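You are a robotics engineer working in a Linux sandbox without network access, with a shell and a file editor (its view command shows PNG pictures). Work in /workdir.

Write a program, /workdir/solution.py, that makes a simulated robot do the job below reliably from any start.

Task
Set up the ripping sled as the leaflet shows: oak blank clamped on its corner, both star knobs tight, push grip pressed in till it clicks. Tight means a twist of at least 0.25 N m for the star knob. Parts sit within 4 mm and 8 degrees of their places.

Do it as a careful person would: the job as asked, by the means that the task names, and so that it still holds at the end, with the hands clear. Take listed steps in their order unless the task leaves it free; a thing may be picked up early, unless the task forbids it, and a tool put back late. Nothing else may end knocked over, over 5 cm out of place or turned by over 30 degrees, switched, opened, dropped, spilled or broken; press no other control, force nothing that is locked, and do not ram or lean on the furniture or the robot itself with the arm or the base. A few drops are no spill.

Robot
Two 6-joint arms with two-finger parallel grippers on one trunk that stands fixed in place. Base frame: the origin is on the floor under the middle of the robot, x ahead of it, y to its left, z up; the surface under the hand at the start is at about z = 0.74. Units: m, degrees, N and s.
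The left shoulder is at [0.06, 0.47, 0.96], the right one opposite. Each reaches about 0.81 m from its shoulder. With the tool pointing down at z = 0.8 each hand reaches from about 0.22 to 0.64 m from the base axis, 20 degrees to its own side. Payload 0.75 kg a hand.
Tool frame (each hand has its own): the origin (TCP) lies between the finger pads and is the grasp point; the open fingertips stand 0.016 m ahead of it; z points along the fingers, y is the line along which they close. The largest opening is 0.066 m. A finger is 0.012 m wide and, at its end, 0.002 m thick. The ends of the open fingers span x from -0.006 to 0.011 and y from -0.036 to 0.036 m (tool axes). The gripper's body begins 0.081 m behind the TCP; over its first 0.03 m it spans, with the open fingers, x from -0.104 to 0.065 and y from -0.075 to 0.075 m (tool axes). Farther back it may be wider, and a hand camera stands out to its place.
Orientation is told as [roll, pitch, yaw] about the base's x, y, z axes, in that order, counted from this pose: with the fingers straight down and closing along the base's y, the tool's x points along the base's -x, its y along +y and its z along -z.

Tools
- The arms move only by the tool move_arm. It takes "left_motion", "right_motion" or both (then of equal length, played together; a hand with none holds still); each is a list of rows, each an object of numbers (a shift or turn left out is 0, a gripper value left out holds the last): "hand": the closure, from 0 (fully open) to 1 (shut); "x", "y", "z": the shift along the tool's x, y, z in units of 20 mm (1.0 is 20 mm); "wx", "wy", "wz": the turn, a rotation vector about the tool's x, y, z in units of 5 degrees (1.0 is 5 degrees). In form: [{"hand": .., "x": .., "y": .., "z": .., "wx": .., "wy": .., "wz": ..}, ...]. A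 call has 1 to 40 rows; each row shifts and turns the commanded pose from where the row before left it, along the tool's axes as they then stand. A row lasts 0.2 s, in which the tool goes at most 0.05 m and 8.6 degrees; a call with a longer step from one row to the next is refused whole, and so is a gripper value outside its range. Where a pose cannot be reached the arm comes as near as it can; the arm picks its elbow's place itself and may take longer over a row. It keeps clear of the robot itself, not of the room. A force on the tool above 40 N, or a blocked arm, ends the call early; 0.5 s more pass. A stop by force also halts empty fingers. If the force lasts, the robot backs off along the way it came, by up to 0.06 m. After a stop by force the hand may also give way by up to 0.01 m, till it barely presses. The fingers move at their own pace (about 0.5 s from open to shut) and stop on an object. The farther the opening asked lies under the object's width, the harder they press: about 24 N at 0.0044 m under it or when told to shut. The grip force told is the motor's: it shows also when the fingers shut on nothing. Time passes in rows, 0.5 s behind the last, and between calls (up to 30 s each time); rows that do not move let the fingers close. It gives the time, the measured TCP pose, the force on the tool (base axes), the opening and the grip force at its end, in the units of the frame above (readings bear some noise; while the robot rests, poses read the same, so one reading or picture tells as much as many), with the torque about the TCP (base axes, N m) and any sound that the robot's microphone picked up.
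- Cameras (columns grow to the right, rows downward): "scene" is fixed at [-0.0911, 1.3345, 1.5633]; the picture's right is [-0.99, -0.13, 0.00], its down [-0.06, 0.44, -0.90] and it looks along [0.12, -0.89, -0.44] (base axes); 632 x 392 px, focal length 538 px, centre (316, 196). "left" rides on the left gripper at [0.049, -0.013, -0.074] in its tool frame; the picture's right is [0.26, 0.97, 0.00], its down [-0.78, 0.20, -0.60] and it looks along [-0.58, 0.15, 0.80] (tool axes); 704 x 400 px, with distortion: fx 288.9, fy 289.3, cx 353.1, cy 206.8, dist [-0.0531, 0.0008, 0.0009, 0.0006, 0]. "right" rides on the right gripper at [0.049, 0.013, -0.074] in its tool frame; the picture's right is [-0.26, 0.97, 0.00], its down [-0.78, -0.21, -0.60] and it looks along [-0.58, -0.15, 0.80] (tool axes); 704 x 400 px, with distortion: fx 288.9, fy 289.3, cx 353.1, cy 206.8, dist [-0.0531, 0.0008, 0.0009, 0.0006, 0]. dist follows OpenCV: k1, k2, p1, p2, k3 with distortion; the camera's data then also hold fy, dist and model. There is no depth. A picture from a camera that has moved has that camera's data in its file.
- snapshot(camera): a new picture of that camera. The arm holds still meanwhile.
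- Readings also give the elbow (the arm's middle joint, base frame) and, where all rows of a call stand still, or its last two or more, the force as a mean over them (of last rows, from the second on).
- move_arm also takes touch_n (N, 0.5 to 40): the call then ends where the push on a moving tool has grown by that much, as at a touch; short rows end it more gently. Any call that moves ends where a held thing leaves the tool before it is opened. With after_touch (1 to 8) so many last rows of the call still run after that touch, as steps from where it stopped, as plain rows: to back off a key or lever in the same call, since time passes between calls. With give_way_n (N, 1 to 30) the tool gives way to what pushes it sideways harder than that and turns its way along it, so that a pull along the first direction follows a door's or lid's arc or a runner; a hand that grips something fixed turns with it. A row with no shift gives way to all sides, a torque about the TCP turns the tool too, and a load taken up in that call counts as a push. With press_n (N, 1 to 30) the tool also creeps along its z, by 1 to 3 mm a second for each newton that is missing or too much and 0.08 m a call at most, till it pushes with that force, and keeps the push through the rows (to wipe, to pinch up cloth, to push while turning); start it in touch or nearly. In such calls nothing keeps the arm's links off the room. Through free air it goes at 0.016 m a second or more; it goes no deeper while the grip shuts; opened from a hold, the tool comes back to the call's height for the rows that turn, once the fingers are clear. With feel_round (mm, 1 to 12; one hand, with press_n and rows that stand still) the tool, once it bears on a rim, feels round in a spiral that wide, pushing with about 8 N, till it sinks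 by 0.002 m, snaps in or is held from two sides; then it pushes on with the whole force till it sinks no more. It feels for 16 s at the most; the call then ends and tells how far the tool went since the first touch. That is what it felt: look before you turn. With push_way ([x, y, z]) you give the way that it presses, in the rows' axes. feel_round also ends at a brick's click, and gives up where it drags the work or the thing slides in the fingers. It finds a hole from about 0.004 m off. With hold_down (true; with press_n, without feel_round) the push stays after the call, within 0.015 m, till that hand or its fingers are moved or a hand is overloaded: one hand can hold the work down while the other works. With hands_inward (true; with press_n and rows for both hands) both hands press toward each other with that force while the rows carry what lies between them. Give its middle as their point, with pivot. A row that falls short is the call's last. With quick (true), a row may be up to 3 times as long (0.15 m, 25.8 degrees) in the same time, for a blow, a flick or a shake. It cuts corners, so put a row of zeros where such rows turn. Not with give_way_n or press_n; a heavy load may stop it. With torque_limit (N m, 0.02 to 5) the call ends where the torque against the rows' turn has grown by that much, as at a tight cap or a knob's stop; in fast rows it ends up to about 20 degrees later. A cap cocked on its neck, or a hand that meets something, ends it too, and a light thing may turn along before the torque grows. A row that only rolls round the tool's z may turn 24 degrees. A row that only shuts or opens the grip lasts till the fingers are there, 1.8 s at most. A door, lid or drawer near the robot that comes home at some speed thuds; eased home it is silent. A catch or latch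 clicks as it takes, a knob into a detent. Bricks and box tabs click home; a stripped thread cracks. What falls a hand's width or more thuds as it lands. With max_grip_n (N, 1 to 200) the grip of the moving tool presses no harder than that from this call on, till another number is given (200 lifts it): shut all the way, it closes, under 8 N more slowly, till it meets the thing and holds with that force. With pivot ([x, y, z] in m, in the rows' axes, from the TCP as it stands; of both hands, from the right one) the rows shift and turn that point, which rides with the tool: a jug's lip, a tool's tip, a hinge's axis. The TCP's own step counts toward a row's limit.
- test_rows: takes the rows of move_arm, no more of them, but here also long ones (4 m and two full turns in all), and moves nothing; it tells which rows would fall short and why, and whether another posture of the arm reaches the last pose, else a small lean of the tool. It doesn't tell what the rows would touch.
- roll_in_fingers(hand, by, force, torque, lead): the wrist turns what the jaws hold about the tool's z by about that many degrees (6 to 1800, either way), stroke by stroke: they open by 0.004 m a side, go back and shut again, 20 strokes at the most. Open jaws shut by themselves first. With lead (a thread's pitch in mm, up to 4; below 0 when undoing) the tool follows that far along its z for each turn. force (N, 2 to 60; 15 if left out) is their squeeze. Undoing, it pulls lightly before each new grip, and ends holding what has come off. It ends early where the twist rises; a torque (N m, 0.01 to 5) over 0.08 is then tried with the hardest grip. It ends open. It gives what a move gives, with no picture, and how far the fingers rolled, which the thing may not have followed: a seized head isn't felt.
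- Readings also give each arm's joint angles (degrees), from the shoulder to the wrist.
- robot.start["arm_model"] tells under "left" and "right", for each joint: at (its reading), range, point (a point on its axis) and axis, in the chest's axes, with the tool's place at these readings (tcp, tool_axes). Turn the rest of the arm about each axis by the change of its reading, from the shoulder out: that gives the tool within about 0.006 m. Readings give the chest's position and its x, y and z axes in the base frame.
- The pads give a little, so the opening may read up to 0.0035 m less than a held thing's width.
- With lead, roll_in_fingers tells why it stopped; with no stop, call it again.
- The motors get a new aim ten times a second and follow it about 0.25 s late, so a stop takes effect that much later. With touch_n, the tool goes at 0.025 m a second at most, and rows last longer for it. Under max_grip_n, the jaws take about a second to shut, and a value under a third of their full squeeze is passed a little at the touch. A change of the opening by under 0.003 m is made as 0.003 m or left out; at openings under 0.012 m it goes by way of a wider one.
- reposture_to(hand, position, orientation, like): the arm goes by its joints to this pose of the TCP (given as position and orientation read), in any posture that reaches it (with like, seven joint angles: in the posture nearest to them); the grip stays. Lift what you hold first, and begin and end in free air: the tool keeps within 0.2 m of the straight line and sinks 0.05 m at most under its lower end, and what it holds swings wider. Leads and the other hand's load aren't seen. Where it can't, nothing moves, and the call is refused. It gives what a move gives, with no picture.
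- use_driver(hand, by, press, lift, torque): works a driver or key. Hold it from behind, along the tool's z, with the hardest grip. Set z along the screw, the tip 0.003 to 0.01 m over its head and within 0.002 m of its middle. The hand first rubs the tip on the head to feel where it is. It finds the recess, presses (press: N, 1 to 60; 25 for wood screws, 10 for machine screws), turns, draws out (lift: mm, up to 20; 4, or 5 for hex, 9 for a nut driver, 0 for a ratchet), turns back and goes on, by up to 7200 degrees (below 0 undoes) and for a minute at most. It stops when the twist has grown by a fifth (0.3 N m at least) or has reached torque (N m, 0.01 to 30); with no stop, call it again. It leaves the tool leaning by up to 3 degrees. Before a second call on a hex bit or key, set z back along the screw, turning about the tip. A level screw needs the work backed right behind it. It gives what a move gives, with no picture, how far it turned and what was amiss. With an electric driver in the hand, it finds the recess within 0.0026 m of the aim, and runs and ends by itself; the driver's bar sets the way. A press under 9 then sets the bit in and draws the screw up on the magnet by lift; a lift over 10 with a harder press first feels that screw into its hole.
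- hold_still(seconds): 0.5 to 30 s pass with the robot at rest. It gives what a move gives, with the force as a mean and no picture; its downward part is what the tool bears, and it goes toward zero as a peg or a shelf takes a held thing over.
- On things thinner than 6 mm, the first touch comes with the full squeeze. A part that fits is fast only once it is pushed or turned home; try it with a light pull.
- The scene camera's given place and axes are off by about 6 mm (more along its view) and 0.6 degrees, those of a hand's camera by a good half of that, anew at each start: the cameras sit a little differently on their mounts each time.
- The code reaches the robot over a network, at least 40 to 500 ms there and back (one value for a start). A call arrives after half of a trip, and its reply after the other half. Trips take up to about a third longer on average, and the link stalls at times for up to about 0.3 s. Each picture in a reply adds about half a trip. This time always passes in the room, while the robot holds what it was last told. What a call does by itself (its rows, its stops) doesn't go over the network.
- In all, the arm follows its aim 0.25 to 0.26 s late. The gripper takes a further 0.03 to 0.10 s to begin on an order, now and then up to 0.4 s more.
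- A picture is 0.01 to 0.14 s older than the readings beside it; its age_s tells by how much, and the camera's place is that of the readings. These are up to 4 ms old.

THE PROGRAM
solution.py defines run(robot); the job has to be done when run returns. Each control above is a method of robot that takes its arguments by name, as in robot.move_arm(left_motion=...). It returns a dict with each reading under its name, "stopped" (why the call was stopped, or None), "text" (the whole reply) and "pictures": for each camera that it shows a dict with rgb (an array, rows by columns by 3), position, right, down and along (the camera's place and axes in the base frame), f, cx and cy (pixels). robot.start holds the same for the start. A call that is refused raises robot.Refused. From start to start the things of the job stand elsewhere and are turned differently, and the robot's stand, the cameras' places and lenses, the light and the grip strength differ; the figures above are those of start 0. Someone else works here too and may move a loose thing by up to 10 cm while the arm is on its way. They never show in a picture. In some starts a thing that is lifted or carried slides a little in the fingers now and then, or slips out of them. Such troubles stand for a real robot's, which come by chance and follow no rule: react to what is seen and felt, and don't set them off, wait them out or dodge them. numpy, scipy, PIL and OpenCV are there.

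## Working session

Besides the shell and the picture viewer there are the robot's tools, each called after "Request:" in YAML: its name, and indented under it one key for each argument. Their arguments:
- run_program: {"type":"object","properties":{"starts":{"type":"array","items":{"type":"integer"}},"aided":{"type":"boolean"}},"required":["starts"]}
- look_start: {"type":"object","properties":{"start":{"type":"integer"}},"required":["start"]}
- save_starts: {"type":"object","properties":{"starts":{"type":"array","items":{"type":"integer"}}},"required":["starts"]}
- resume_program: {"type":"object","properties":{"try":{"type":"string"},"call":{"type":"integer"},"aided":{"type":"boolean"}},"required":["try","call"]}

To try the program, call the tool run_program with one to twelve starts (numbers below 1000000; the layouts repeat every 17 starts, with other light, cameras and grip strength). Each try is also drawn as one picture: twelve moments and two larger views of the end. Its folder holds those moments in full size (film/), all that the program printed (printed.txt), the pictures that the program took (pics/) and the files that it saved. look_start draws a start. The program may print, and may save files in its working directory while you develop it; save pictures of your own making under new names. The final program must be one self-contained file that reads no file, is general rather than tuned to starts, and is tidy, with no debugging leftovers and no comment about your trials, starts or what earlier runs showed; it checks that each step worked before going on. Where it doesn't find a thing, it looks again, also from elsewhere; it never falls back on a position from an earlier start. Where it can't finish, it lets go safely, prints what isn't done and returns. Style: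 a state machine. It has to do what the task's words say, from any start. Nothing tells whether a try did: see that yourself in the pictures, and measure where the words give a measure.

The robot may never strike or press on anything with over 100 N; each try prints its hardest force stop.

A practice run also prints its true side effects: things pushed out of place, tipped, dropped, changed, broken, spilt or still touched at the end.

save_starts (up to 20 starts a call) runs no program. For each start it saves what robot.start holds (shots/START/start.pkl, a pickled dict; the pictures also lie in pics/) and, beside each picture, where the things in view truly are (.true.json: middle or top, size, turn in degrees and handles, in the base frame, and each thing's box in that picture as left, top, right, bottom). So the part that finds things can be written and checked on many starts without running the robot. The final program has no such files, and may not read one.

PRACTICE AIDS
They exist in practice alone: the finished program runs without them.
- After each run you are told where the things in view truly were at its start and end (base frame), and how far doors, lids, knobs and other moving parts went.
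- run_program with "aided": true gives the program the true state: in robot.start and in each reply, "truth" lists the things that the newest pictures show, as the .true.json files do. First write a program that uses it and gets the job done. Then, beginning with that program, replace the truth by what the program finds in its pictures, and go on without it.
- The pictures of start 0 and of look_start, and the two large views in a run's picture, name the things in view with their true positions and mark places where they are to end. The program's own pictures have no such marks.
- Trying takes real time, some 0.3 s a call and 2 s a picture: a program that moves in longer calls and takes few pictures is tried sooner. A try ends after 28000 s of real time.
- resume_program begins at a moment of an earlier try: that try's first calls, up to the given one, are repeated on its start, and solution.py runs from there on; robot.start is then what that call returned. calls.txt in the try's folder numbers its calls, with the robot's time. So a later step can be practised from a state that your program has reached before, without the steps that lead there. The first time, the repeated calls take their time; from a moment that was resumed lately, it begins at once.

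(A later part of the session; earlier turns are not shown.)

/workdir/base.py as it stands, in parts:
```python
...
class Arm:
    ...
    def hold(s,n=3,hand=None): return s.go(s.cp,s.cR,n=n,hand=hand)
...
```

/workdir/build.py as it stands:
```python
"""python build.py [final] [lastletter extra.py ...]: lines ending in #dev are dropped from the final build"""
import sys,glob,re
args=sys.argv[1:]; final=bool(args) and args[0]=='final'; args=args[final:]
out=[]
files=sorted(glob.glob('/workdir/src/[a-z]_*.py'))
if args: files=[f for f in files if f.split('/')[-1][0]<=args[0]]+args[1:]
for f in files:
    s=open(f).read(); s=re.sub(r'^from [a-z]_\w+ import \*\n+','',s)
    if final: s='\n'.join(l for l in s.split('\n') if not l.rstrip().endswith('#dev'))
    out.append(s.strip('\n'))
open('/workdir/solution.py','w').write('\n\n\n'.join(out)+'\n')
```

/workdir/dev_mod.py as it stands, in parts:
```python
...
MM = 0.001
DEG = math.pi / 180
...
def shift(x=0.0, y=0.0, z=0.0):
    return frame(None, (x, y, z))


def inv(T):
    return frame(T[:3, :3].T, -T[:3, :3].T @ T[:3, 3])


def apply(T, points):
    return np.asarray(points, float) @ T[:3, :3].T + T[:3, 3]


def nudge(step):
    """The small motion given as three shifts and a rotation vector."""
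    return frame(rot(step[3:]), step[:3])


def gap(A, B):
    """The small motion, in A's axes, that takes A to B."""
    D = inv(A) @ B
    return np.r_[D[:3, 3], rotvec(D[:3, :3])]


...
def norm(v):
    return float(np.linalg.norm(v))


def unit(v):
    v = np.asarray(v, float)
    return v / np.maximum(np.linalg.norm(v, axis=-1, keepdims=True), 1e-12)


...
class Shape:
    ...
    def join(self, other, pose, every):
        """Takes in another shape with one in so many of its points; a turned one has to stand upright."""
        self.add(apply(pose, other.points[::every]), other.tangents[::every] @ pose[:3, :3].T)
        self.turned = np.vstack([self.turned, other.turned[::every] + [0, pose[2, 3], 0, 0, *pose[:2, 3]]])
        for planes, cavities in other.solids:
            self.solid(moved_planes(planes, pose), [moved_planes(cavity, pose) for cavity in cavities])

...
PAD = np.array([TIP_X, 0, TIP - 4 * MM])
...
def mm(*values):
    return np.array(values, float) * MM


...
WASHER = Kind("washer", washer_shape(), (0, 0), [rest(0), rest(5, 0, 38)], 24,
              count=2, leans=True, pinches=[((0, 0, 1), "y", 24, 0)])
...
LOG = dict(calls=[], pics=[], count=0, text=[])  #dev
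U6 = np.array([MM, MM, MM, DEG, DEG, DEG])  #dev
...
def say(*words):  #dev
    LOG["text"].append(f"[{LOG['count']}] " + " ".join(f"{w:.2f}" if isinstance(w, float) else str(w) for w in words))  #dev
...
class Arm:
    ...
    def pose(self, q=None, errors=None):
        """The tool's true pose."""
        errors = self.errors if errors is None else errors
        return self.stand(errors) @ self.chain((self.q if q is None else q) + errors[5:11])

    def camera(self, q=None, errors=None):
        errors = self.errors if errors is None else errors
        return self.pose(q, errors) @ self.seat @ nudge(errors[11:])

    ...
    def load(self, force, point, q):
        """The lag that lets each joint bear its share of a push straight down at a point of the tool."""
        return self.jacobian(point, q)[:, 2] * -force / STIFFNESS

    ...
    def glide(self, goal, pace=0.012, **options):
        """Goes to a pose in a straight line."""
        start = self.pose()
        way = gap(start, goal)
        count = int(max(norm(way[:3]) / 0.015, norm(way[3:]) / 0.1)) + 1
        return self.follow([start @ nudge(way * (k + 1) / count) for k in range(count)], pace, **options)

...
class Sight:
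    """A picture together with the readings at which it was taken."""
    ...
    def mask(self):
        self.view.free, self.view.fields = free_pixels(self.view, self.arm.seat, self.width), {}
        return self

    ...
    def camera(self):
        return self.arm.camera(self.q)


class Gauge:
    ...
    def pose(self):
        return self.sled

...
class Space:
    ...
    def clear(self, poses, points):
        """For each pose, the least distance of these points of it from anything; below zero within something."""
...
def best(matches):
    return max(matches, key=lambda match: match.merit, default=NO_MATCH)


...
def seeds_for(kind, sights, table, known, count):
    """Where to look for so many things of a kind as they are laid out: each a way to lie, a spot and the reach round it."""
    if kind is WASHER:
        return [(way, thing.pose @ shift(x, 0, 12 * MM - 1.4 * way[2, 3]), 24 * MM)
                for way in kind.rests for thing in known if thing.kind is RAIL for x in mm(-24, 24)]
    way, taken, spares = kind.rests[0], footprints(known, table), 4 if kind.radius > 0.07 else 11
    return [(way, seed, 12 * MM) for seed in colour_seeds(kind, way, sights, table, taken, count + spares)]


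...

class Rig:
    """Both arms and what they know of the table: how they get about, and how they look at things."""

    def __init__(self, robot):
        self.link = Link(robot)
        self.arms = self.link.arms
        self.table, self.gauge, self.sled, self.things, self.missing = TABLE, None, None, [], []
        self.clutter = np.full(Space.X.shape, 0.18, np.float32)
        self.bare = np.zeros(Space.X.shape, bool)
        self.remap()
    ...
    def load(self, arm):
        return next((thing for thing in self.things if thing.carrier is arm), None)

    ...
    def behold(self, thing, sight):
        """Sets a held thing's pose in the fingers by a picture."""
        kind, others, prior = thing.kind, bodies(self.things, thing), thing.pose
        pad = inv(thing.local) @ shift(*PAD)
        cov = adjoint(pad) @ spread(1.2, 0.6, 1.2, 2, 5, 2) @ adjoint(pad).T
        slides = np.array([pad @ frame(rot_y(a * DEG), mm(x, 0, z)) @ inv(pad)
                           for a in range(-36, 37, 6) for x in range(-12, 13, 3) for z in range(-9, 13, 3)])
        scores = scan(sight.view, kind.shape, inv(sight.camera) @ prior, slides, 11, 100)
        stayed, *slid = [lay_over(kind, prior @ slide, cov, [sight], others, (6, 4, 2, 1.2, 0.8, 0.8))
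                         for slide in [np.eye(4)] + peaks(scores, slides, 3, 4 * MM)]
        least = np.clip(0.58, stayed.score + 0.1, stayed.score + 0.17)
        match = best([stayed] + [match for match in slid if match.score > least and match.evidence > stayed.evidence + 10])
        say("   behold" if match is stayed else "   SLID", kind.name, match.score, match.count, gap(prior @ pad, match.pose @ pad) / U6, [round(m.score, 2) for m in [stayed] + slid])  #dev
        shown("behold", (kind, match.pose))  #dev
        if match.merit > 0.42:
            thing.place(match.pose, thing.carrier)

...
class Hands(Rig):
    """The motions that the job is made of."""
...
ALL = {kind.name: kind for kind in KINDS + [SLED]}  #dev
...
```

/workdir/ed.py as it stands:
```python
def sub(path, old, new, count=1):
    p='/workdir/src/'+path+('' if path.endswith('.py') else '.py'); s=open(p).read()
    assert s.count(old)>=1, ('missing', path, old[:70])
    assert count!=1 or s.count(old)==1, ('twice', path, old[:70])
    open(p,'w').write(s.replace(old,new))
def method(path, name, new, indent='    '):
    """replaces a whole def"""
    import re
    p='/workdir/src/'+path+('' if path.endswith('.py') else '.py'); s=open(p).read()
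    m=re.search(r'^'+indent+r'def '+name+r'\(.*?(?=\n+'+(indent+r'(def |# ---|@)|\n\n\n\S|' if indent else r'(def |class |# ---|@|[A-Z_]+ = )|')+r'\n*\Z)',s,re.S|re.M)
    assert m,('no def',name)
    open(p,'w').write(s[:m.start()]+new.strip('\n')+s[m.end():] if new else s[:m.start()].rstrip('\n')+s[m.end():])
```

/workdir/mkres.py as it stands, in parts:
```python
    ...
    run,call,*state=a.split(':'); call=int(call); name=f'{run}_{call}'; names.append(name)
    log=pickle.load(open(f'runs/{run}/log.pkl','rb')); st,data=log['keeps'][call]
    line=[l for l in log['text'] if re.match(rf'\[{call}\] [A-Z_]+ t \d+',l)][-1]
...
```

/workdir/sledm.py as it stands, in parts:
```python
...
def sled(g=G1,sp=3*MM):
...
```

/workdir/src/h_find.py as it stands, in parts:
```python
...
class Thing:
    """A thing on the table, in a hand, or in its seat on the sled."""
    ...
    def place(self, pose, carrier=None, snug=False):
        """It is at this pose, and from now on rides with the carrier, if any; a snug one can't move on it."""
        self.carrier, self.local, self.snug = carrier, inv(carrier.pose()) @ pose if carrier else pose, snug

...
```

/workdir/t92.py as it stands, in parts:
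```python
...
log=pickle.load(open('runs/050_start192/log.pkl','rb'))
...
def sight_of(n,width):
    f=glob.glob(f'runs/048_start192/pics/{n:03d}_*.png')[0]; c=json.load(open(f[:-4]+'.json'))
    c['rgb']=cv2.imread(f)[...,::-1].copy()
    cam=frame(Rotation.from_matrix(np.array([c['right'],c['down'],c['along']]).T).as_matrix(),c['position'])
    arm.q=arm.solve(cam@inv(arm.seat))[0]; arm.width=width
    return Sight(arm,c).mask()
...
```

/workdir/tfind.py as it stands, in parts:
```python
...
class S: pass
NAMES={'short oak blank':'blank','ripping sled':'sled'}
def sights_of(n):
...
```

View /workdir/v/a.png

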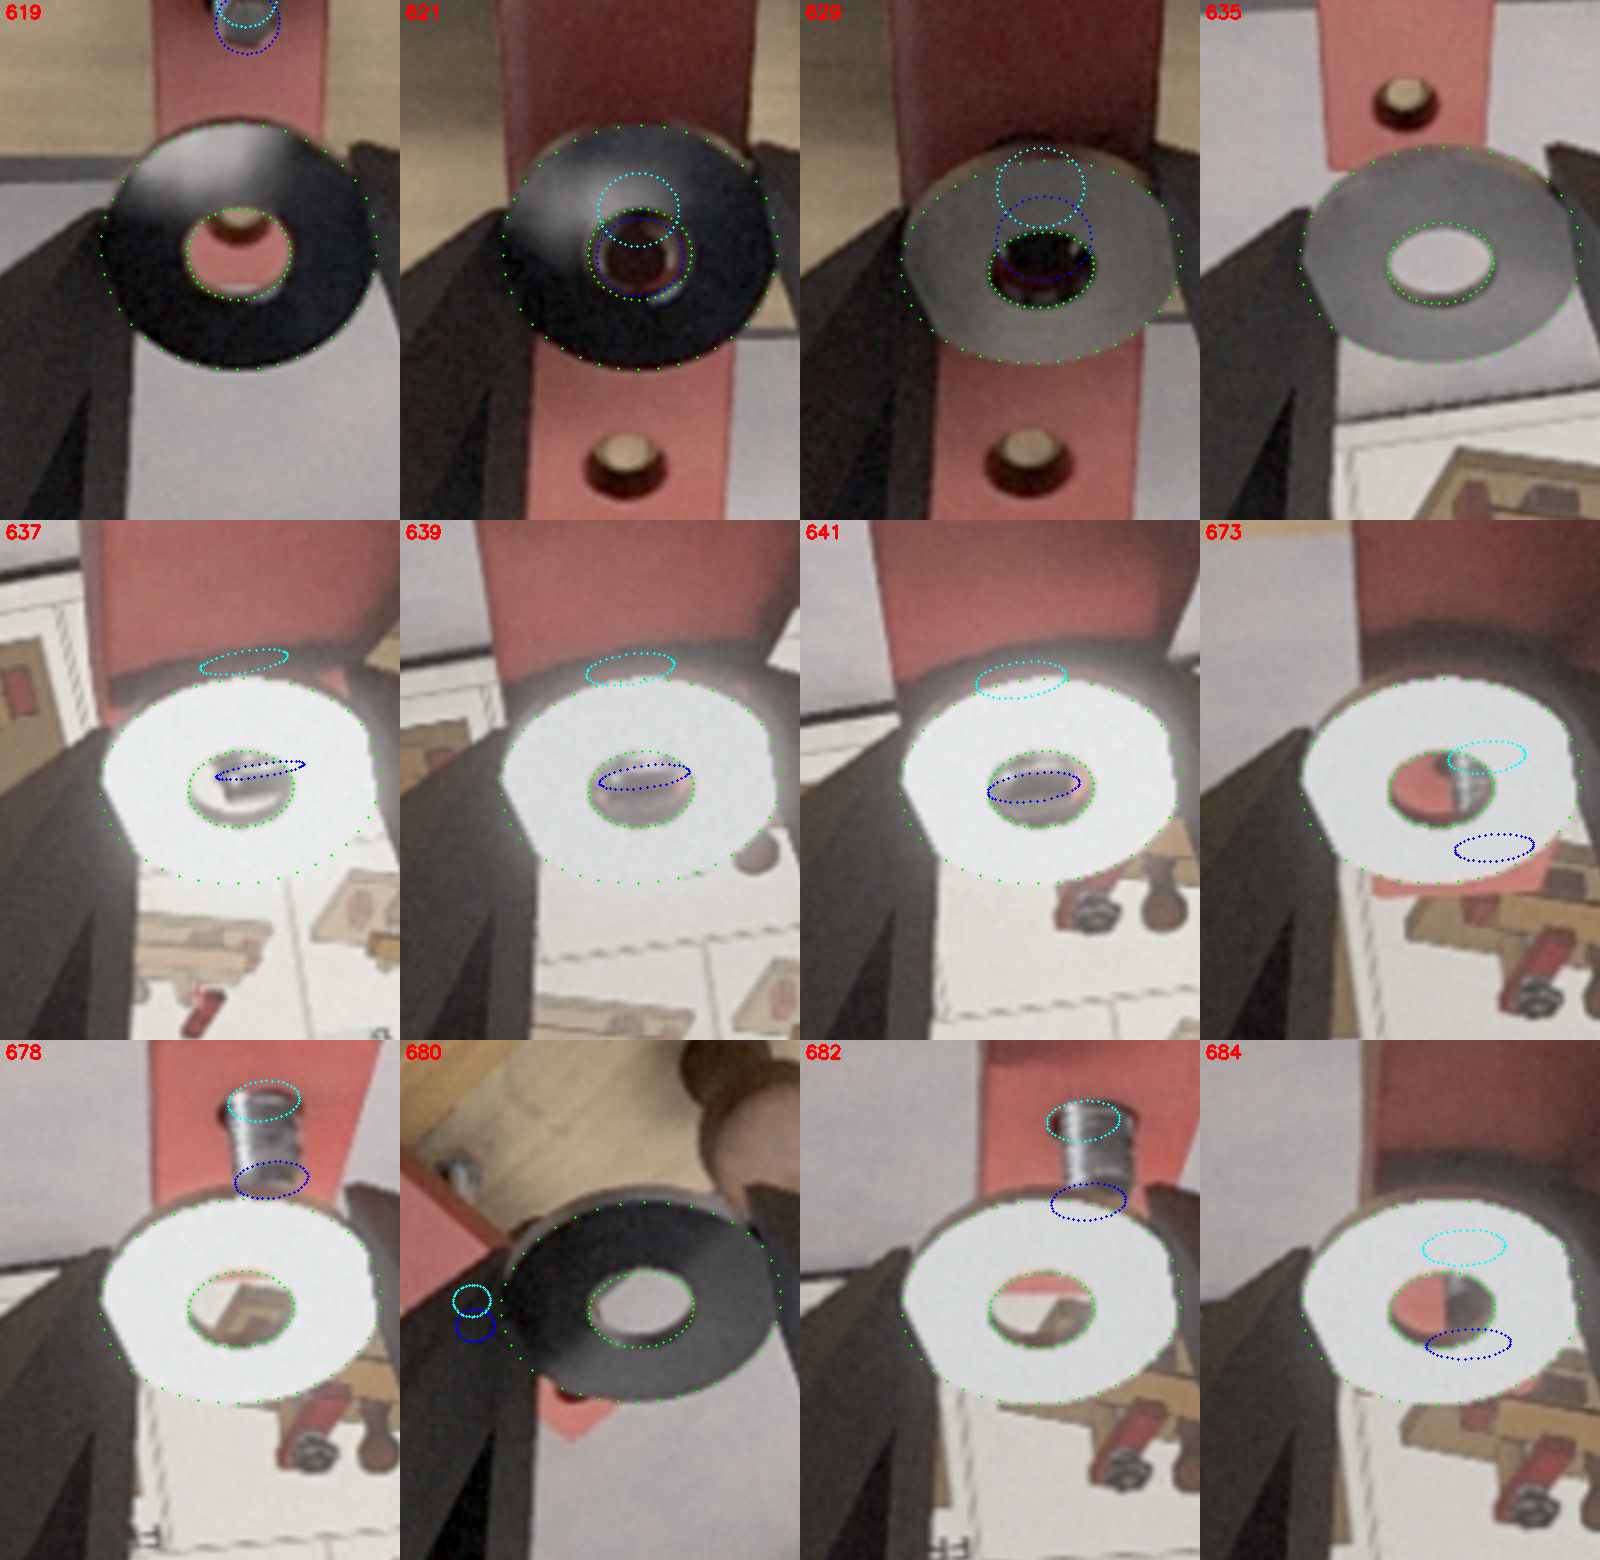

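```bash
cd /workdir && cat > t93.py <<'EOF'
from t92 import *
w=[p['w'] for p in log['pics'] if p['n']==520][0]
first=thing.local.copy()
for n in (619,621,629):
    s=sight_of(n,w); rig.behold(thing,s)
base=thing.local.copy(); rng=np.random.default_rng(0)
for n in (635,637,639):
  s=sight_of(n,w)
  for k in range(10):
    thing.local=base@nudge(rng.normal(size=6)*np.r_[mm(.5,.5,.7),2*DEG,2*DEG,0]); LOG['text'].clear()
    rig.behold(thing,s); print(n,gap(first,thing.local)/U6,LOG['text'][-1][:140])
for n in (613,619,621,629,635,637,639,641,673,678,682,684,686,692,696,703,708,714,720,726,732,737,744,748,750,752,754,769,775,779,782,784,786,822,827,830,832,834,846):
    s=sight_of(n,w); T=arm.pose(); print(n,round(math.degrees(math.acos(-T[2,2]))),(T[:3,3]/MM).round(0),end=' | ')
EOF
./py t93.py
```

```text
635 [-0.4  1.1  1.4  5.9  8.7  0.1] [0]    behold washer 0.67 73 [ 0.7  0.1  0.5  0.6 -2.9 -0.2] [0.67, 0.73, 0.68, 0.74]
635 [-0.1  1.   1.   5.2  8.7  0.1] [0]    behold washer 0.68 72 [ 0.5 -0.6 -0.  -1.  -1.8  0.2] [0.68, 0.74, 0.68, 0.72]
635 [ 6.5 -3.7  9.8 27.2 45.4 -0.3] [0]    SLID washer 0.76 89 [-8.6 -0.  -8.7 -0.9 40.3  0.5] [0.65, 0.76, 0.74, 0.65]
635 [ 7.8 -3.   9.3 29.5 43.7 -1.6] [0]    SLID washer 0.98 86 [-8.2  0.  -8.4 -0.2 38.2  0.1] [0.66, 0.98, 0.77, 0.66]
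635 [-0.1  0.9  0.8  5.1  8.5  0.1] [0]    behold washer 0.67 73 [ 0.4 -0.2  0.1 -0.7 -2.6  0.1] [0.67, 0.73, 0.75, 0.67]
635 [-0.4  1.   1.4  5.9  8.7  0.1] [0]    behold washer 0.65 74 [ 0.1  0.4  0.1  0.6 -4.6 -0.1] [0.65, 0.73, 0.74, 0.66]
635 [10.7 -5.6  4.2 29.5 43.7 -1.7] [0]    SLID washer 0.94 99 [-11.7   0.   -2.8   0.4  39.   -0.3] [0.64, 0.94, 0.76, 0.62]
635 [-0.4  1.2  1.5  5.3  9.4  0.1] [0]    behold washer 0.67 72 [ 0.9 -0.5  0.1 -1.2 -5.7  0.3] [0.67, 0.75, 0.72, 0.62]
635 [-0.3  1.3  1.5  5.2  9.3  0.1] [0]    behold washer 0.67 72 [ 1.  -0.8  0.2 -1.3 -2.4  0.3] [0.67, 0.74, 0.73, 0.62]
635 [10.5 -5.5  4.5 29.5 43.7 -1.6] [0]    SLID washer 0.93 99 [-11.9   0.   -2.9  -0.8  39.7   0.4] [0.67, 0.93, 0.79, 0.67]
637 [-0.2  0.8  1.8  7.1 12.   0.2] [0]    behold washer 0.65 73 [ 0.7  0.6  0.8 -0.7 -0.3  0.1] [0.65, 0.45, 0.42, 0.48]
637 [-0.1  0.9  1.7  6.6 12.3  0.2] [0]    behold washer 0.62 74 [ 0.7 -0.9  0.1 -2.7  1.8  0.6] [0.62, 0.47, 0.41, 0.46]
637 [ 0.8  0.3  2.5  5.1 10.7  0.2] [0]    behold washer 0.48 75 [-0.  -0.1 -1.   0.6 -9.4 -0.1] [0.48, 0.45, 0.39, 0.41]
637 [-0.2  1.   2.   7.7 11.8  0.1] [0]    behold washer 0.65 73 [-0.  -0.8 -0.2 -0.8  1.1  0.2] [0.65, 0.46, 0.41, 0.45]
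637 [-0.2  1.   2.   8.7 11.1 -0.1] [0]    behold washer 0.65 74 [-0.2  0.1  0.   1.7 -0.3 -0.4] [0.65, 0.54, 0.44, 0.39]
637 [-0.1  0.9  1.7  7.3 11.9  0.1] [0]    behold washer 0.64 74 [-0.3 -0.6 -0.4 -1.2  0.   0.3] [0.64, 0.48, 0.45, 0.43]
637 [ 0.3  0.4  0.7  6.2 11.7  0.2] [0]    behold washer 0.63 74 [-0.3  0.  -0.2 -1.7 -0.5  0.4] [0.63, 0.48, 0.43, 0.41]
637 [ 0.   0.7  1.4  6.8 11.7  0.2] [0]    behold washer 0.64 74 [ 0.4  0.4  0.6 -0.9  1.8  0.1] [0.64, 0.43, 0.42, 0.41]
637 [-0.1  0.8  1.7  7.7 11.6 -0. ] [0]    behold washer 0.65 74 [-0.9  0.4 -0.4  0.1 -0.3  0. ] [0.65, 0.43, 0.43, 0.4]
637 [-0.1  0.9  1.8  7.8 11.6  0.1] [0]    behold washer 0.65 74 [ 0.9  0.2  0.6  0.1 -2.5 -0.1] [0.65, 0.44, 0.56, 0.42]
639 [-0.   0.8  1.6  7.2 11.9  0.1] [0]    behold washer 0.73 74 [ 0.3 -0.5 -0.1 -1.9  1.3  0.4] [0.73, 0.73, 0.67, 0.55]
639 [ 0.   0.8  1.5  7.4 11.5  0. ] [0]    behold washer 0.73 74 [-0.7  0.2 -0.2 -0.7  2.3  0.2] [0.73, 0.68, 0.73, 0.62]
639 [-0.2  1.   1.9  8.1 11.7  0. ] [0]    behold washer 0.73 73 [ 0.1 -0.6 -0.4 -0.1 -3.5  0. ] [0.73, 0.66, 0.73, 0.62]
639 [-0.4  1.1  2.3  8.2 12.1 -0. ] [0]    behold washer 0.73 73 [-0.7  0.1 -0.3 -0.  -0.8  0.1] [0.73, 0.7, 0.74, 0.72]
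639 [ 0.4  0.5  0.7  7.5 10.6 -0. ] [0]    behold washer 0.74 74 [-0.5 -0.  -0.6  0.1  0.2 -0. ] [0.74, 0.64, 0.74, 0.74]
639 [ 0.1  0.7  1.3  7.4 11.4  0. ] [0]    behold washer 0.74 74 [-0.3 -0.  -0.3 -0.9 -0.1  0.2] [0.74, 0.74, 0.66, 0.68]
639 [ 0.2  0.5  1.   6.1 11.9  0.2] [0]    behold washer 0.69 74 [-0.3 -0.2 -0.3 -3.3  0.6  0.7] [0.69, 0.62, 0.69, 0.66]
639 [-0.3  1.   2.1  7.9 12.   0. ] [0]    behold washer 0.73 73 [ 0.6  0.3  0.6 -0.3 -0.   0.1] [0.73, 0.46, 0.64, 0.73]
639 [-0.2  1.   1.9  7.8 11.9 -0. ] [0]    behold washer 0.73 73 [ 1.  -0.7  0.2 -1.  -1.7  0.3] [0.73, 0.71, 0.56, 0.74]
639 [ 0.4  0.5  0.7  8.4 10.1 -0.3] [0]    behold washer 0.73 74 [-0.3 -0.1 -0.4  2.1  1.  -0.4] [0.73, 0.73, 0.68, 0.62]
613 0 [ 323. -357.  785.] | 619 0 [ 507. -146.  905.] | 621 3 [ 504. -144.  855.] | 629 2 [ 509. -144.  849.] | 635 13 [ 506. -145.  905.] | 637 52 [ 493. -148.  849.] | 639 46 [ 496. -146.  849.] | 641 42 [ 498. -145.  848.] | 673 36 [ 482. -150.  849.] | 678 36 [ 479. -151.  872.] | 682 35 [ 482. -152.  869.] | 684 37 [ 491. -148.  849.] | 686 35 [ 492. -148.  849.] | 692 31 [ 483. -153.  861.] | 696 30 [ 485. -152.  859.] | 703 28 [ 484. -150.  857.] | 708 27 [ 487. -153.  855.] | 714 26 [ 483. -151.  853.] | 720 24 [ 483. -150.  852.] | 726 23 [ 484. -150.  849.] | 732 21 [ 485. -148.  849.] | 737 19 [ 488. -148.  848.] | 744 31 [ 486. -150.  861.] | 748 29 [ 487. -150.  857.] | 750 42 [ 492. -146.  849.] | 752 40 [ 488. -147.  849.] | 754 38 [ 489. -146.  849.] | 769 32 [ 475. -150.  865.] | 775 31 [ 484. -148.  861.] | 779 29 [ 486. -150.  859.] | 782 42 [ 490. -145.  850.] | 784 49 [ 486. -145.  850.] | 786 48 [ 484. -145.  850.] | 822 48 [ 477. -144.  850.] | 827 47 [ 475. -143.  889.] | 830 46 [ 493. -168.  884.] | 832 49 [ 490. -170.  897.] |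 834 54 [ 491. -174.  848.] | 846 54 [ 489. -173.  833.] | 
```

```bash
cd /workdir && sed -n 311,420p src/i_plan.py; sed -n 308,420p src/j_rig.py
```

```text
class Foreman:
    """Settles which part is moved next, and where to."""

    def __init__(self, rig, steps):
        self.rig, self.steps = rig, steps
        self.shunned, self.prospects, self.stops = [], {}, collections.Counter()

    def seats(self, kind):
        return next(step for step in self.steps if step[0].kind is kind)

    def loose(self, kind):
        seated = [seat.thing for step in self.steps for seat in step]
        return [thing for thing in self.rig.things if thing.kind is kind and thing not in seated]

    def astray(self, thing):
        """Whether a loose part lies on the sled."""
        return (np.abs(apply(inv(self.rig.sled.pose), thing.middle)[:2]) < mm(65, 150)).all()

    def planner(self, thing, gone=(), ghosts=()):
        """A planner for a thing, as if some things were gone and some seats were filled."""
        sled = self.rig.sled.pose
        space = self.rig.chart([thing, *gone], [(seat.kind.shape, sled @ seat.pose) for seat in ghosts])
        return Planner(self.rig.arms, space, sled, thing, 2 * self.stops[thing.kind])

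    def before(self, step):
        return [seat for earlier in self.steps[:self.steps.index(step)] for seat in earlier if not seat.thing]

    def next_move(self, seats):
        """The plan to follow next, given the seats whose turn it is; None if there is none."""
        due = self.loose(seats[0].kind)
        return (self.rescue() or self.unblock([thing for thing in due if not self.planner(thing, due).holds()])
                or self.deliver(seats) or self.unblock(due))

    def rescue(self):
        """A plan to move a later part now, or what is in its way, if the parts before it would put it out of reach."""
        for step in self.steps:
            ghosts = self.before(step)
            for thing in self.loose(step[0].kind) if ghosts else ():
                fresh = thing not in self.prospects
                if fresh:
                    gone = [other for seat in ghosts for other in self.loose(seat.kind)]
                    holds = self.planner(thing, gone, ghosts + step[:2 * len(step) - 2]).holds()
                    self.prospects[thing] = holds[0].cost if holds and not self.astray(thing) else np.inf
                prospect, plan = self.prospects[thing], Plan()
                holds = self.planner(thing).holds(shunned=self.shunned) if prospect > 8 else []
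                if holds and holds[0].cost < max(prospect - 3, 2 * prospect - 13):
                    planner = self.planner(thing, ghosts=ghosts)
                    plan = cheapest(planner.indirect(holds, seat) for seat in step)
                elif fresh and prospect == np.inf:
                    plan = self.unblock([thing]) or plan
                if plan.cost < 20 + prospect:
                    say("rescue", thing.kind.name, float(prospect), float(plan.cost))  #dev
                    del self.prospects[thing]
                    self.prospects.pop(plan.thing, None)
                    return plan
        return None

    def deliver(self, seats):
        """The plan that best gets a loose part on its way to one of these seats, with an eye to its twin."""
        plans = {}
        for thing in self.loose(seats[0].kind):
            planner = self.planner(thing)
            holds = planner.holds(shunned=self.shunned)
            plans.update({(thing, seat): (planner, holds, planner.direct(holds, seat)) for seat in seats})

        def cost(pair):
            rest = sum(min(plans[other][2].cost, 12) for other in plans if not set(other) & set(pair))
            far = norm(pair[0].middle - apply(self.rig.sled.pose, pair[1].pose[:3, 3]))
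            return min(plans[pair][2].cost, 12) + 0.99 * rest + 0.01 * far - 24 * self.astray(pair[0])

        for thing, seat in sorted(plans, key=cost):
            planner, holds, _ = plans[thing, seat]
            plan = planner.way(holds, seat)
            if plan.hold:
                return plan
        return None

    def removable(self, thing):
        """The seated parts that can come off again, in the leaflet's order backwards; of two, the nearer to a thing first."""
        side = apply(inv(self.rig.sled.pose), thing.middle)[1]
        filled = [seat for step in self.steps[::-1] for seat in (step if side > 0 else step[::-1]) if seat.thing]
        return [seat.thing for seat in itertools.takewhile(lambda seat: seat.kind is not GRIP, filled)
                if all(seat.pose[1, 3] * other.pose[1, 3] < 0 for other in filled if other.kind is KNOB)]

    def unblock(self, things):
        """A plan to move another part that keeps the hands from one of these: a loose one, or else one that is seated."""
        for thing in [thing for thing in things if not self.planner(thing).holds()]:
            loose = [other for step in self.steps for other in self.loose(step[0].kind) if other is not thing]
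            nearest = sorted(loose, key=lambda other: norm(other.middle - thing.middle))[:5]
            for gone in [[other] for other in nearest] + list(itertools.accumulate([part] for part in self.removable(thing))):
                holds, other = self.planner(thing, gone).holds(), gone[0]
                if holds:
                    hand = [(box_shape(200, 200, 3), shift(*(thing.pose @ holds[0].grasp)[:2, 3], self.rig.table))]
                    planner = Planner(self.rig.arms, self.rig.chart([other], hand), self.rig.sled.pose, other)
                    plan = planner.indirect(self.planner(other).holds(shunned=self.shunned), self.seats(other.kind)[0])
                    if plan.hold:
                        self.vacate(other)
                        return plan
        return None

    def vacate(self, thing):
        """Counts a part as loose again."""
        for seat in self.seats(thing.kind):
            if seat.thing is thing:
                seat.thing, seat.done, seat.snug, seat.tight = None, False, False, False
        raise Lost(thing)

    # ------------------------------------------------------------ looking round

    def overview(self, arm):
        """A picture that shows the sled, and the sled's pose in it."""
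        for x, y in ((0.48, 0), (0.45, 0.15), (0.45, -0.15), (0.6, 0), (0.35, 0)):
            for sight in self.tour(arm, np.array([x, y, self.table]), [(0, 0, 0.39, 0, 0, -45)]):
                match = find_sled(sight, SLED.shape, self.table, spread(20, 20, 15, 4, 4, 8))
                if match.score > 0.66 and match.count > 250:
                    return sight, match.pose
        raise Trouble("the sled isn't to be seen")

    def calibrate(self):
        """Finds the sled, and from views of it, how far the arms and their cameras are from their readings."""
        sightings, taken = [], []
        for arm in self.arms:
            self.use(arm)
            first, pose = self.overview(arm)
            if arm is self.arms[0]:
                level = frame(rot_z(heading(pose[:3, 0])), [*pose[:2, 3], self.table]) @ SLED.rests[0]
                self.gauge = Gauge(self.arms, level)
                self.sled = Thing(SLED, level, self.gauge)
                self.things = [self.sled]
                self.clutter[np.hypot(Space.X - level[0, 3], Space.Y - level[1, 3]) < 0.33] = 0.1
                self.remap()
            sights = [first] + self.tour(arm, self.sled.pose[:3, 3], SLED_VIEWS)
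            arm.seat, score = find_mount([sight.unmask().view for sight in sights[:3]], arm.width, arm.seat)
            say("mount", arm.side, score)  #dev
            count = 0
            for sight in sights:
                match = self.lock(sight.mask(), 42)
                if match and match.score > 0.68 and match.count > 60:
                    sightings.append((arm, sight.q, inv(sight.camera) @ match.pose, match.info))
                    self.gauge.learn(sightings, afresh=True)
                    count += 1
            if count < 3 or score < 0.55:
                raise Trouble(f"the {arm.side} camera couldn't be set by the sled")
            taken += sights + self.tour(arm, self.sled.pose[:3, 3], TABLE_VIEWS)
        for sight in taken:
            match = self.lock(sight, 0) if all(sight.q is not q for _, q, _, _ in sightings) else None
            if match and match.score > 0.72 and match.count > 150:
                sightings.append((sight.arm, sight.q, inv(sight.camera) @ match.pose, match.info))
        self.gauge.learn(sightings, afresh=True)
        self.gauge.anchor()
        self.table = (self.sled.pose @ inv(SLED.rests[0]))[2, 3]
        say("errors", [arm.errors[5:11] / DEG for arm in self.arms], "sled", self.sled.pose[:3, 3] / MM)  #dev
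        return taken

    def lacking(self, kind):
        return kind.count - sum(thing.kind is kind for thing in self.things)

    def take_stock(self, sights):
        """Adds the things that these pictures show on the table and that aren't known yet, and maps the rest."""
        for kind in filter(self.lacking, KINDS):
            seeds = seeds_for(kind, sights, self.table, self.things, self.lacking(kind))
            self.things += find(kind, seeds, sights, self.things, self.lacking(kind))
        self.map_table(sights)

    def map_table(self, sights):
        """Notes what else stands on the table, and the bare table among the kit."""
        heights, bare = carve(sights, self.table, self.things)
        self.clutter = heights * ~(footprints(self.things, self.table, 0.012) & (heights < 0.03))
        among = np.zeros(heights.shape, np.uint8)
        corners = np.argwhere(footprints(self.things, self.table, 0.008))[:, ::-1].astype(np.int32)
        cv2.fillConvexPoly(among, cv2.convexHull(corners), 1)
        self.bare = (bare | footprints(self.things[1:], self.table, 0.012)) & (cv2.dilate(among, np.ones((13, 13))) > 0)
        self.remap()

    def ground(self):
        """The table with the known things on it."""
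        return Space(self.table, np.zeros_like(self.clutter), self.bare, bodies(self.things), True)

    def suspects(self, kind, spot, reach, sights):
        """The places within so far of a spot where the pictures hint at a thing of this kind, the likeliest first."""
        ground, turns, places = self.ground(), lies(kind), []
        tiles = [spot + [x, y, 0] for x, y in itertools.product(np.arange(-12, 13) * 0.1, repeat=2) if math.hypot(x, y) <= reach]
        away = cv2.distanceTransform(np.uint8(~self.bare), cv2.DIST_L2, 3) * Space.CELL
        guesses = [fallen(kind, turns, tile, 48 * MM, sights, ground, False) for tile in tiles
                   if PLATFORM[0] < tile[0] < 0.86 and abs(tile[1]) < 0.8 and away[Space.cells(tile)] < 0.22]
        poses = peaks(*map(np.concatenate, zip(*guesses)), 50, 8 * MM) if guesses else []

        def promise(match):
            foreign = self.clutter[Space.cells(apply(match.pose, kind.cloud))].mean() > 0.015
            return match.sureness - 0.3 * min(norm(apply(match.pose, kind.middle) - spot), 0.3) - 0.12 * foreign

        for match in sorted(likeliest(kind, poses, 7, sights, ground, self.things), key=promise, reverse=True):
            middle = apply(match.pose, kind.middle)
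            if match.sureness > 0.34 and middle[0] > PLATFORM[0] + 0.02 and all(norm(middle - place) > 0.025 for place in places):
                say("   suspect", match.sureness, middle / MM, "lying", kind.lying(match.pose))  #dev
                places.append(middle)
        return places

    def miss(self, thing):
        """Takes a thing off the map and puts it on the list of those to look for."""
        thing.place(thing.pose)
        self.things.remove(thing)
        self.missing.append(thing)

    def recheck(self, spot, sights):
        """Misses the loose parts near a spot that aren't in their places in these pictures."""
        for thing in [thing for thing in self.things if thing.kind.pinches and not thing.carrier]:
            if norm(thing.middle - spot) < 0.06 + thing.kind.radius:
                match = lay_over(thing.kind, thing.pose, resting(thing.kind, thing.pose, 3, 5, 1.5, 3), sights,
                                 bodies(self.things, thing), (6, 4, 2, 1.2, 0.8))
                say("   recheck", thing.kind.name, match.sureness, match.count)  #dev
                if match.count > 150 and match.sureness < 0.33:
                    self.miss(thing)

    def close_ups(self, kind, spot):
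        """Pictures of a spot, from as close by as suits a thing of this kind."""
        arm = min(self.arms, key=lambda arm: norm(arm.shoulder - spot))
        self.use(arm)
```

```bash
cd /workdir && grep -n "class Thing" -A40 src/e_parts.py | head -70; grep -n "def lay_over" -A8 src/*.py; grep -n "def bodies" -A5 src/*.py; grep -n "^PAD\|^TIP\|^GAZE\|^SLACK\|^FINGER_SECTIONS" -A1 src/*.py | cut -c1-200
```

```text
src/h_find.py:111:def lay_over(kind, pose, cov, sights, others, widths=(4, 2.5, 1.5, 1, 0.8)):
src/h_find.py-112-    return fit([(sight.view, sight.camera, others) for sight in sights], kind.shape, pose, cov, widths)
src/h_find.py-113-
src/h_find.py-114-
src/h_find.py-115-def search(kind, way, seed, reach, sights, others, keep=2):
src/h_find.py-116-    """Looks for a thing that lies this way within reach of the seed, and gives its best matches."""
src/h_find.py-117-    sights = nearest(sights, kind, seed[:3, 3], 3)
src/h_find.py-118-    if not sights:
src/h_find.py-119-        return []
src/h_find.py:37:def bodies(things, but=None):
src/h_find.py-38-    return [(thing.kind.shape, thing.pose) for thing in things if thing is not but]
src/h_find.py-39-
src/h_find.py-40-
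src/h_find.py-41-def likeness(view, tint):
src/h_find.py-42-    """How much each pixel has this tint; no tint at all stands for black. Glare makes a strong tint paler."""
src/d_hand.py:7:TIP = 0.016
src/d_hand.py:8:TIP_X = 0.0036
src/d_hand.py:9:PAD = np.array([TIP_X, 0, TIP - 4 * MM])
src/d_hand.py-10-# A finger's corners in millimetres: x, distance out from its pad, z.
--
src/g_space.py:9:FINGER_SECTIONS = np.array([(16, -1.3, 8.4, 0, 2.3), (-34, -19.5, 19, 5, 24), (-50, -25, 28, 6.5, 28), (-81, -25, 22, 8, 32)])
src/g_space.py-10-
--
src/i_plan.py:6:SLACK = 8 * MM
src/i_plan.py-7-PITCH = 1.25 * MM
src/i_plan.py:8:GAZE = unit([-0.55, 0, 1])
src/i_plan.py-9-CORNERS = np.vstack([skin(spans, 1000) for spans in GRIPPER_BOXES]) * MM
```

```bash
cd /workdir && grep -n "class Thing" -A26 src/h_find.py; cat > t94.py <<'EOF'
"""t94.py MODULE kindfilter reps RUN...: false jumps of behold under perturbed priors"""
import sys, types, importlib, pickle, numpy as np, cv2, math
S=importlib.import_module(sys.argv[1]); globals().update({k:v for k,v in vars(S).items() if not k.startswith('__')})
rng=np.random.default_rng(0); want=sys.argv[2]; reps=int(sys.argv[3]); tot={}; 
LOG['pics'].append(dict(tag='',items=[]))
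for run in sys.argv[4:]:
    log=pickle.load(open(f'runs/{run}/log.pkl','rb'))
    lines={}
    for l in log['text']:
        if ' behold ' in l or ' SLID ' in l: lines[int(l[1:l.index(']')])]=l
    for p in log['pics']:
        if p['n'] not in lines or not p['items']: continue
        name,pose=p['items'][0]
        if want!='all' and want not in name or name=='ripping sled': continue
        arm=types.SimpleNamespace(q=p['q'],width=p['w'],seat=p['seat'],camera=lambda q,c=p['cam']:c,pose=lambda t=p['tool']:t)
        s=Sight(arm,dict(p['meta'],rgb=cv2.imdecode(p['jpg'],1)[...,::-1].copy())).mask()
        things=[Thing(ALL[n],T) for n,T in p['things']]
        thing=min((t for t in things if t.kind.name==name),key=lambda t:norm(t.pose[:3,3]-pose[:3,3]))
        rig=Rig.__new__(Rig); rig.things=things
        pad=p['tool']@shift(*PAD)
        for k in range(reps):
            thing.place(pad@nudge(rng.normal(size=6)*np.r_[mm(.6,.2,.6),.5*DEG,2*DEG,.5*DEG])@inv(pad)@pose,arm); LOG['text'].clear()
            rig.behold(thing,s)
            rel=inv(pose)@pad; g=gap(pose@rel,thing.pose@rel)
            bad=norm(g[:3])>4*MM or norm(g[3:])>10*DEG
            t=tot.setdefault(name,[0,0]); t[0]+=1; t[1]+=bad
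            if bad: print(run,p['n'],g/U6,LOG['text'][-1][:120],flush=True)
print(tot)
EOF
(timeout 560 ./py t94.py dev_mod all 2 047_start18{3,4,5} 044_start16{5,6} 050_start190 > v/o1.txt 2>&1 &) ; timeout 560 ./py t94.py dev_mod all 2 047_start18{6,7,8} 044_start16{7,8} 050_start192 > v/o2.txt 2>&1; sleep 20; cat v/o1.txt v/o2.txt
```

```text
17:class Thing:
18-    """A thing on the table, in a hand, or in its seat on the sled."""
19-
20-    def __init__(self, kind, pose, carrier=None):
21-        self.kind = kind
22-        self.place(pose, carrier)
23-
24-    def place(self, pose, carrier=None, snug=False):
25-        """It is at this pose, and from now on rides with the carrier, if any; a snug one can't move on it."""
26-        self.carrier, self.local, self.snug = carrier, inv(carrier.pose()) @ pose if carrier else pose, snug
27-
28-    @property
29-    def pose(self):
30-        return self.carrier.pose() @ self.local if self.carrier else self.local
31-
32-    @property
33-    def middle(self):
34-        return apply(self.pose, self.kind.middle)
35-
36-
37-def bodies(things, but=None):
38-    return [(thing.kind.shape, thing.pose) for thing in things if thing is not but]
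39-
40-
41-def likeness(view, tint):
42-    """How much each pixel has this tint; no tint at all stands for black. Glare makes a strong tint paler."""
43-    colour, way, full = view.colour(), np.float32(unit(tint)), norm(tint)
047_start183 460 [-6.6  0.2  0.6 -2.3  1.3  0.7] [0]    SLID blank 0.58 176 [-6.9  0.4 -0.1 -1.4  3.4  0.5] [0.47, 0.43, 0.58, 0.47]
044_start165 186 [-10.4  -0.3   7.1   1.2  38.4   2.8] [0]    SLID end stop 0.70 110 [-11.1  -0.1   6.4   1.6  39.4   1.9] [0.59, 0.7, 0.61, 0.47]
050_start190 313 [ 3.6 -0.6  6.8  0.3 14.2  1.6] [0]    SLID end stop 0.74 115 [ 2.9 -0.5  7.2  0.5 16.   2.1] [0.6, 0.74, 0.56, 0.61]
050_start190 330 [ 4.5 -0.6  6.8  1.1 16.1  1.1] [0]    SLID end stop 0.71 96 [ 4.3 -0.6  6.1  1.2 15.1  0.5] [0.48, 0.71, 0.51, 0.57]
050_start190 330 [ 1.3  0.   3.9  0.8  6.5 -0.6] [0]    SLID end stop 0.63 100 [ 0.7 -0.1  3.6  1.   4.5 -0.4] [0.51, 0.63, 0.62, 0.48]
050_start190 432 [ -6.7  -0.5  -9.6   1.7 -16.8   0.5] [0]    SLID heel post 0.68 154 [ -6.6  -0.4  -9.8   0.6 -19.4   0.2] [0.58, 0.57, 0.68, 0.31]
{'clamp bar': [86, 0], 'vee block': [80, 0], 'end stop': [86, 4], 'push grip': [44, 0], 'heel post': [76, 1], 'blank': [52, 1], 'washer': [72, 0], 'star knob': [62, 0]}
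047_start188 382 [-4.1 -0.3  0.4  0.1  0.8  0.6] [0]    SLID blank 0.81 197 [-3.7 -0.7  1.2 -0.3  0.6 -0.4] [0.7, 0.71, 0.81, 0.75]
047_start188 389 [-8.1 -0.3  0.9  1.   1.2  0.1] [0]    SLID blank 0.83 201 [-8.1 -0.   1.4  1.  -0.9 -0.9] [0.71, 0.83, 0.81, 0.77]
050_start192 195 [ 4.4  0.1 -1.5  0.2  8.2 -0.1] [0]    SLID end stop 0.87 122 [ 4.4  0.  -1.3 -0.1  7.6 -0.5] [0.53, 0.87, 0.94, 0.79]
050_start192 389 [-6.2  0.2 -1.4 -1.1  1.4 -0. ] [0]    SLID blank 0.76 135 [-6.3  0.  -1.3 -1.8  4.8 -0.3] [0.63, 0.76, 0.74, 0.66]
{'vee block': [80, 0], 'end stop': [80, 1], 'push grip': [40, 0], 'heel post': [78, 0], 'blank': [56, 3], 'clamp bar': [88, 0], 'washer': [76, 0], 'star knob': [62, 0]}
```

```bash
cd /workdir && cat > e_beh.py <<'EOF'
from ed import *
sub('j_rig', '''        least = np.clip(0.58, stayed.score + 0.1, stayed.score + 0.17)
        match = best(''', '''        if kind is WASHER:
            slid = [match for match in slid if is_plain(match.pose, sight)]
        least = np.clip(0.58, stayed.score + 0.1, stayed.score + 0.17)
        match = best(''')
sub('j_rig', '''class Rig:
''', '''def is_plain(pose, sight):
    """Whether a washer at this pose is between the pads and shows its face; edge on, any straight edge looks like it."""
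    off = apply(inv(sight.arm.pose()), pose[:3, 3]) - PAD
    return abs(off[0]) < 10 * MM and off[2] < 8 * MM and abs(pose[:3, 2] @ unit(sight.camera[:3, 3] - pose[:3, 3])) > 0.4


class Rig:
''')
EOF
./py e_beh.py && python build.py >/dev/null && cp solution.py dev_mod.py && cat > t93.py <<'EOF'
from t92 import *
w=[p['w'] for p in log['pics'] if p['n']==520][0]
first=thing.local.copy()
for n in (619,621,629):
    s=sight_of(n,w); rig.behold(thing,s); print(LOG['text'][-1])
base=thing.local.copy(); rng=np.random.default_rng(0)
for n in (629,635,637,639,641,673,678,680,682,684,686,692,696,703,708,714,720,726,732,735,737,744,748,750,752,754,769,775,779,782,784,786,822,827,830,832,834,846):
  s=sight_of(n,w); res=[]
  for k in range(8):
    thing.local=(base if k<6 else first)@nudge(rng.normal(size=6)*np.r_[mm(.5,.5,.7),2*DEG,2*DEG,0]); LOG['text'].clear()
    rig.behold(thing,s); g=gap(base,thing.local); res.append(f"{norm(g[:3])/MM:.1f}/{norm(g[3:5])/DEG:.0f}")
  print(n,' '.join(res))
EOF
./py t93.py
```

```text
[0]    behold washer 0.84 75 [ 0.2  0.6  0.6  0.5 -0.9 -0.1] [0.84, 0.73, 0.7, 0.75]
[0]    behold washer 0.77 75 [-0.3  0.   0.5 -0.  -0.4  0. ] [0.77, 0.77, 0.77, 0.73]
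[0]    SLID washer 0.82 74 [-0.1  0.1 -2.7 -1.1 15.6  0.1] [0.63, 0.82, 0.74, 0.76]
629 0.1/1 0.3/0 0.3/0 0.1/1 0.5/0 0.0/0 1.1/2 1.1/1
635 0.6/4 0.7/4 0.9/3 0.7/4 0.7/4 0.8/3 1.5/6 1.8/6
637 0.8/2 0.1/1 0.3/0 0.4/0 0.1/1 0.1/1 1.5/2 1.8/13
639 0.9/1 0.2/1 0.5/2 0.8/0 0.6/0 0.8/2 1.9/3 0.5/1
641 0.3/2 0.1/1 0.2/1 0.4/1 0.3/2 0.3/1 2.4/3 9.9/8
673 0.2/1 0.7/0 0.1/1 0.5/1 0.1/1 0.5/1 2.5/3 3.3/3
678 0.1/1 0.2/1 0.2/2 0.1/1 0.1/1 0.4/1 1.8/2 2.0/2
680 0.3/1 0.5/1 1.1/1 0.6/0 0.8/1 0.7/0 1.9/6 2.0/6
682 0.5/1 0.3/1 0.5/1 0.2/1 0.1/1 0.1/0 0.7/1 0.9/1
684 0.3/2 0.3/1 0.1/0 0.4/0 0.3/1 0.8/1 3.0/3 0.7/1
686 0.2/1 0.5/1 0.1/1 0.7/1 0.1/1 0.1/1 2.3/3 1.4/2
692 0.6/1 0.9/3 0.7/1 0.5/1 0.5/2 0.6/2 1.1/3 1.3/3
696 0.2/1 0.2/1 0.2/1 0.6/2 0.2/2 0.3/1 2.5/12 0.2/1
703 0.6/2 0.8/1 0.3/1 0.5/2 0.4/1 0.2/1 0.4/2 2.0/3
708 0.8/2 0.5/2 0.4/1 0.7/2 0.4/2 0.5/1 2.0/3 2.1/3
714 0.6/4 1.3/3 0.6/5 0.7/5 0.5/4 0.9/4 1.4/6 1.2/5
720 0.6/4 0.4/4 0.6/5 0.5/5 0.7/4 0.4/4 2.1/6 1.3/6
726 0.6/4 0.5/5 0.4/5 0.4/4 0.5/4 1.3/3 1.8/6 2.1/6
732 0.9/6 0.5/6 0.6/6 0.8/6 0.5/6 1.0/5 1.2/7 1.6/8
735 0.5/5 0.5/5 0.7/6 0.6/5 0.6/5 1.1/4 1.5/12 1.6/12
737 0.9/5 0.6/6 0.6/6 0.9/5 0.6/6 0.7/6 1.6/7 2.4/8
744 0.6/6 1.0/6 0.6/6 1.0/6 0.9/6 1.4/5 1.6/8 1.7/5
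748 0.7/6 0.9/6 0.6/6 0.6/6 0.7/7 0.8/6 0.7/7 1.7/8
750 1.1/5 0.7/6 0.8/6 1.0/6 0.6/7 0.7/6 2.4/9 1.4/8
752 0.8/6 0.8/7 0.8/6 0.9/6 1.2/6 0.7/6 1.6/8 1.3/8
754 1.2/6 0.9/6 0.7/7 0.9/7 0.6/7 1.1/6 2.1/9 1.4/8
769 0.9/6 0.7/6 0.7/6 0.9/6 1.4/5 1.1/6 2.0/8 2.0/8
775 1.6/5 0.7/6 0.8/6 0.7/6 1.6/5 0.7/7 1.9/8 2.5/9
779 0.8/6 1.7/5 0.7/6 0.7/6 1.4/5 1.0/7 2.0/8 1.9/8
782 0.8/7 0.8/7 1.2/6 0.8/7 0.9/6 1.2/6 2.0/9 1.8/9
784 0.8/6 1.0/6 0.8/6 0.8/6 1.3/7 0.8/6 2.5/9 1.7/8
786 1.1/6 0.7/7 1.0/7 0.7/6 1.1/6 0.7/6 1.5/8 1.9/8
822 1.1/6 1.0/6 1.0/6 1.2/6 0.8/6 0.6/5 1.2/6 1.1/8
827 0.9/7 1.0/6 0.9/6 0.8/6 1.3/5 1.0/6 2.1/9 1.8/8
830 0.6/6 0.8/6 0.6/6 1.4/7 0.8/7 0.8/7 1.0/7 2.0/8
832 0.5/6 0.5/6 0.5/6 0.5/6 0.8/6 0.7/6 1.5/8 1.7/8
834 0.8/7 0.7/5 0.7/6 0.8/5 0.5/6 0.5/6 1.8/8 1.9/8
846 0.5/6 0.5/6 1.0/7 0.6/6 0.6/6 0.6/7 1.2/7 1.1/7
```

```bash
cd /workdir && for r in 050_start192 050_start190 047_start184 047_start186 047_start188; do echo $r; grep -n "PLAN washer" runs/$r/log.txt | cut -c1-150; done
cat > extra_w.txt <<'EOF'
_ins, _keep = Hands.insert, keep  #dev
def ins(self, thing, hold, seat, seated, aside):  #dev
    if thing.kind is WASHER:  #dev
        LOG["w"] = LOG.get("w", []) + [seat]  #dev
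        if len(LOG["w"]) == 1: aside = (self.sled.pose[:2, :2] @ mm(3.2, 0))  #dev
        elif seat is not LOG["w"][0] and not LOG.get("dropped"):  #dev
            LOG["dropped"] = 1  #dev
            hold.arm.glide(self.sled.pose @ shift(y=math.copysign(0.02, seat.pose[1, 3]), z=0.014) @ seated @ inv(thing.local))  #dev
            say("DEV DROP")  #dev
            return True  #dev
    return _ins(self, thing, hold, seat, seated, aside)  #dev
Hands.insert = ins  #dev
def keep(job, state):  #dev
    _keep(job, state)  #dev
    if all(seat.done for seat in job.steps[-2]) or LOG["count"] > LOG.setdefault("c0", LOG["count"]) + 520: raise KeyError("dev stop")  #dev
EOF
```

```text
050_start192
394:[508] PLAN washer [ 316.8 -362.5  754.1] right tilt 1 > 0 pad [0. 0. 1.] cost 0.27 to [ 498.3 -150.9  828.8]
420:[537] PLAN washer [ 364.  -361.1  755.4] right tilt 17 > 18 pad [0. 0. 1.] cost 1.33 to [500.4 -11.7 828.9]
050_start190
466:[629] PLAN washer [ 433.5 -360.9  754.2] right tilt 4 > 6 pad [ 0. -0.  1.] cost 0.10 to [ 547.3 -144.1  826.2]
496:[669] PLAN washer [ 382.  -360.8  753.4] right tilt 29 > 30 pad [ 0. -0.  1.] cost 3.42 to [547.4  -3.9 826.2]
047_start184
410:[567] PLAN washer [ 318.7 -260.5  754.6] right tilt 12 > 12 pad [0. 0. 1.] cost 1.10 to [496.9 -46.1 827.1]
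437:[593] PLAN washer [ 363.1 -262.   754.8] right tilt 41 > 42 pad [-1.9  1.1  3. ] cost 6.11 to [497.7  93.8 827.2]
047_start186
442:[572] PLAN washer [ 323.3 -259.7  750.8] right tilt 11 > 12 pad [0. 0. 1.] cost 0.99 to [504.7 -43.3 825.1]
468:[600] PLAN washer [ 384.8 -258.   751.1] right tilt 41 > 42 pad [-1.9 -1.1  3. ] cost 6.76 to [503.   95.2 825.1]
047_start188
404:[511] PLAN washer [ 386.8 -257.4  757. ] right tilt 15 > 18 pad [0. 0. 1.] cost 1.80 to [507.7 -40.2 828.9]
431:[542] PLAN washer [ 330.7 -257.8  756.9] right tilt 46 > 48 pad [-1.7  1.   3.2] cost 7.75 to [506.1  99.7 828.9]
436:[545] PLAN washer [ 330.3 -257.2  755.9] right tilt 42 > 42 pad [-1.9  1.1  3. ] cost 9.21 to [506.1  99.7 828.9]
```

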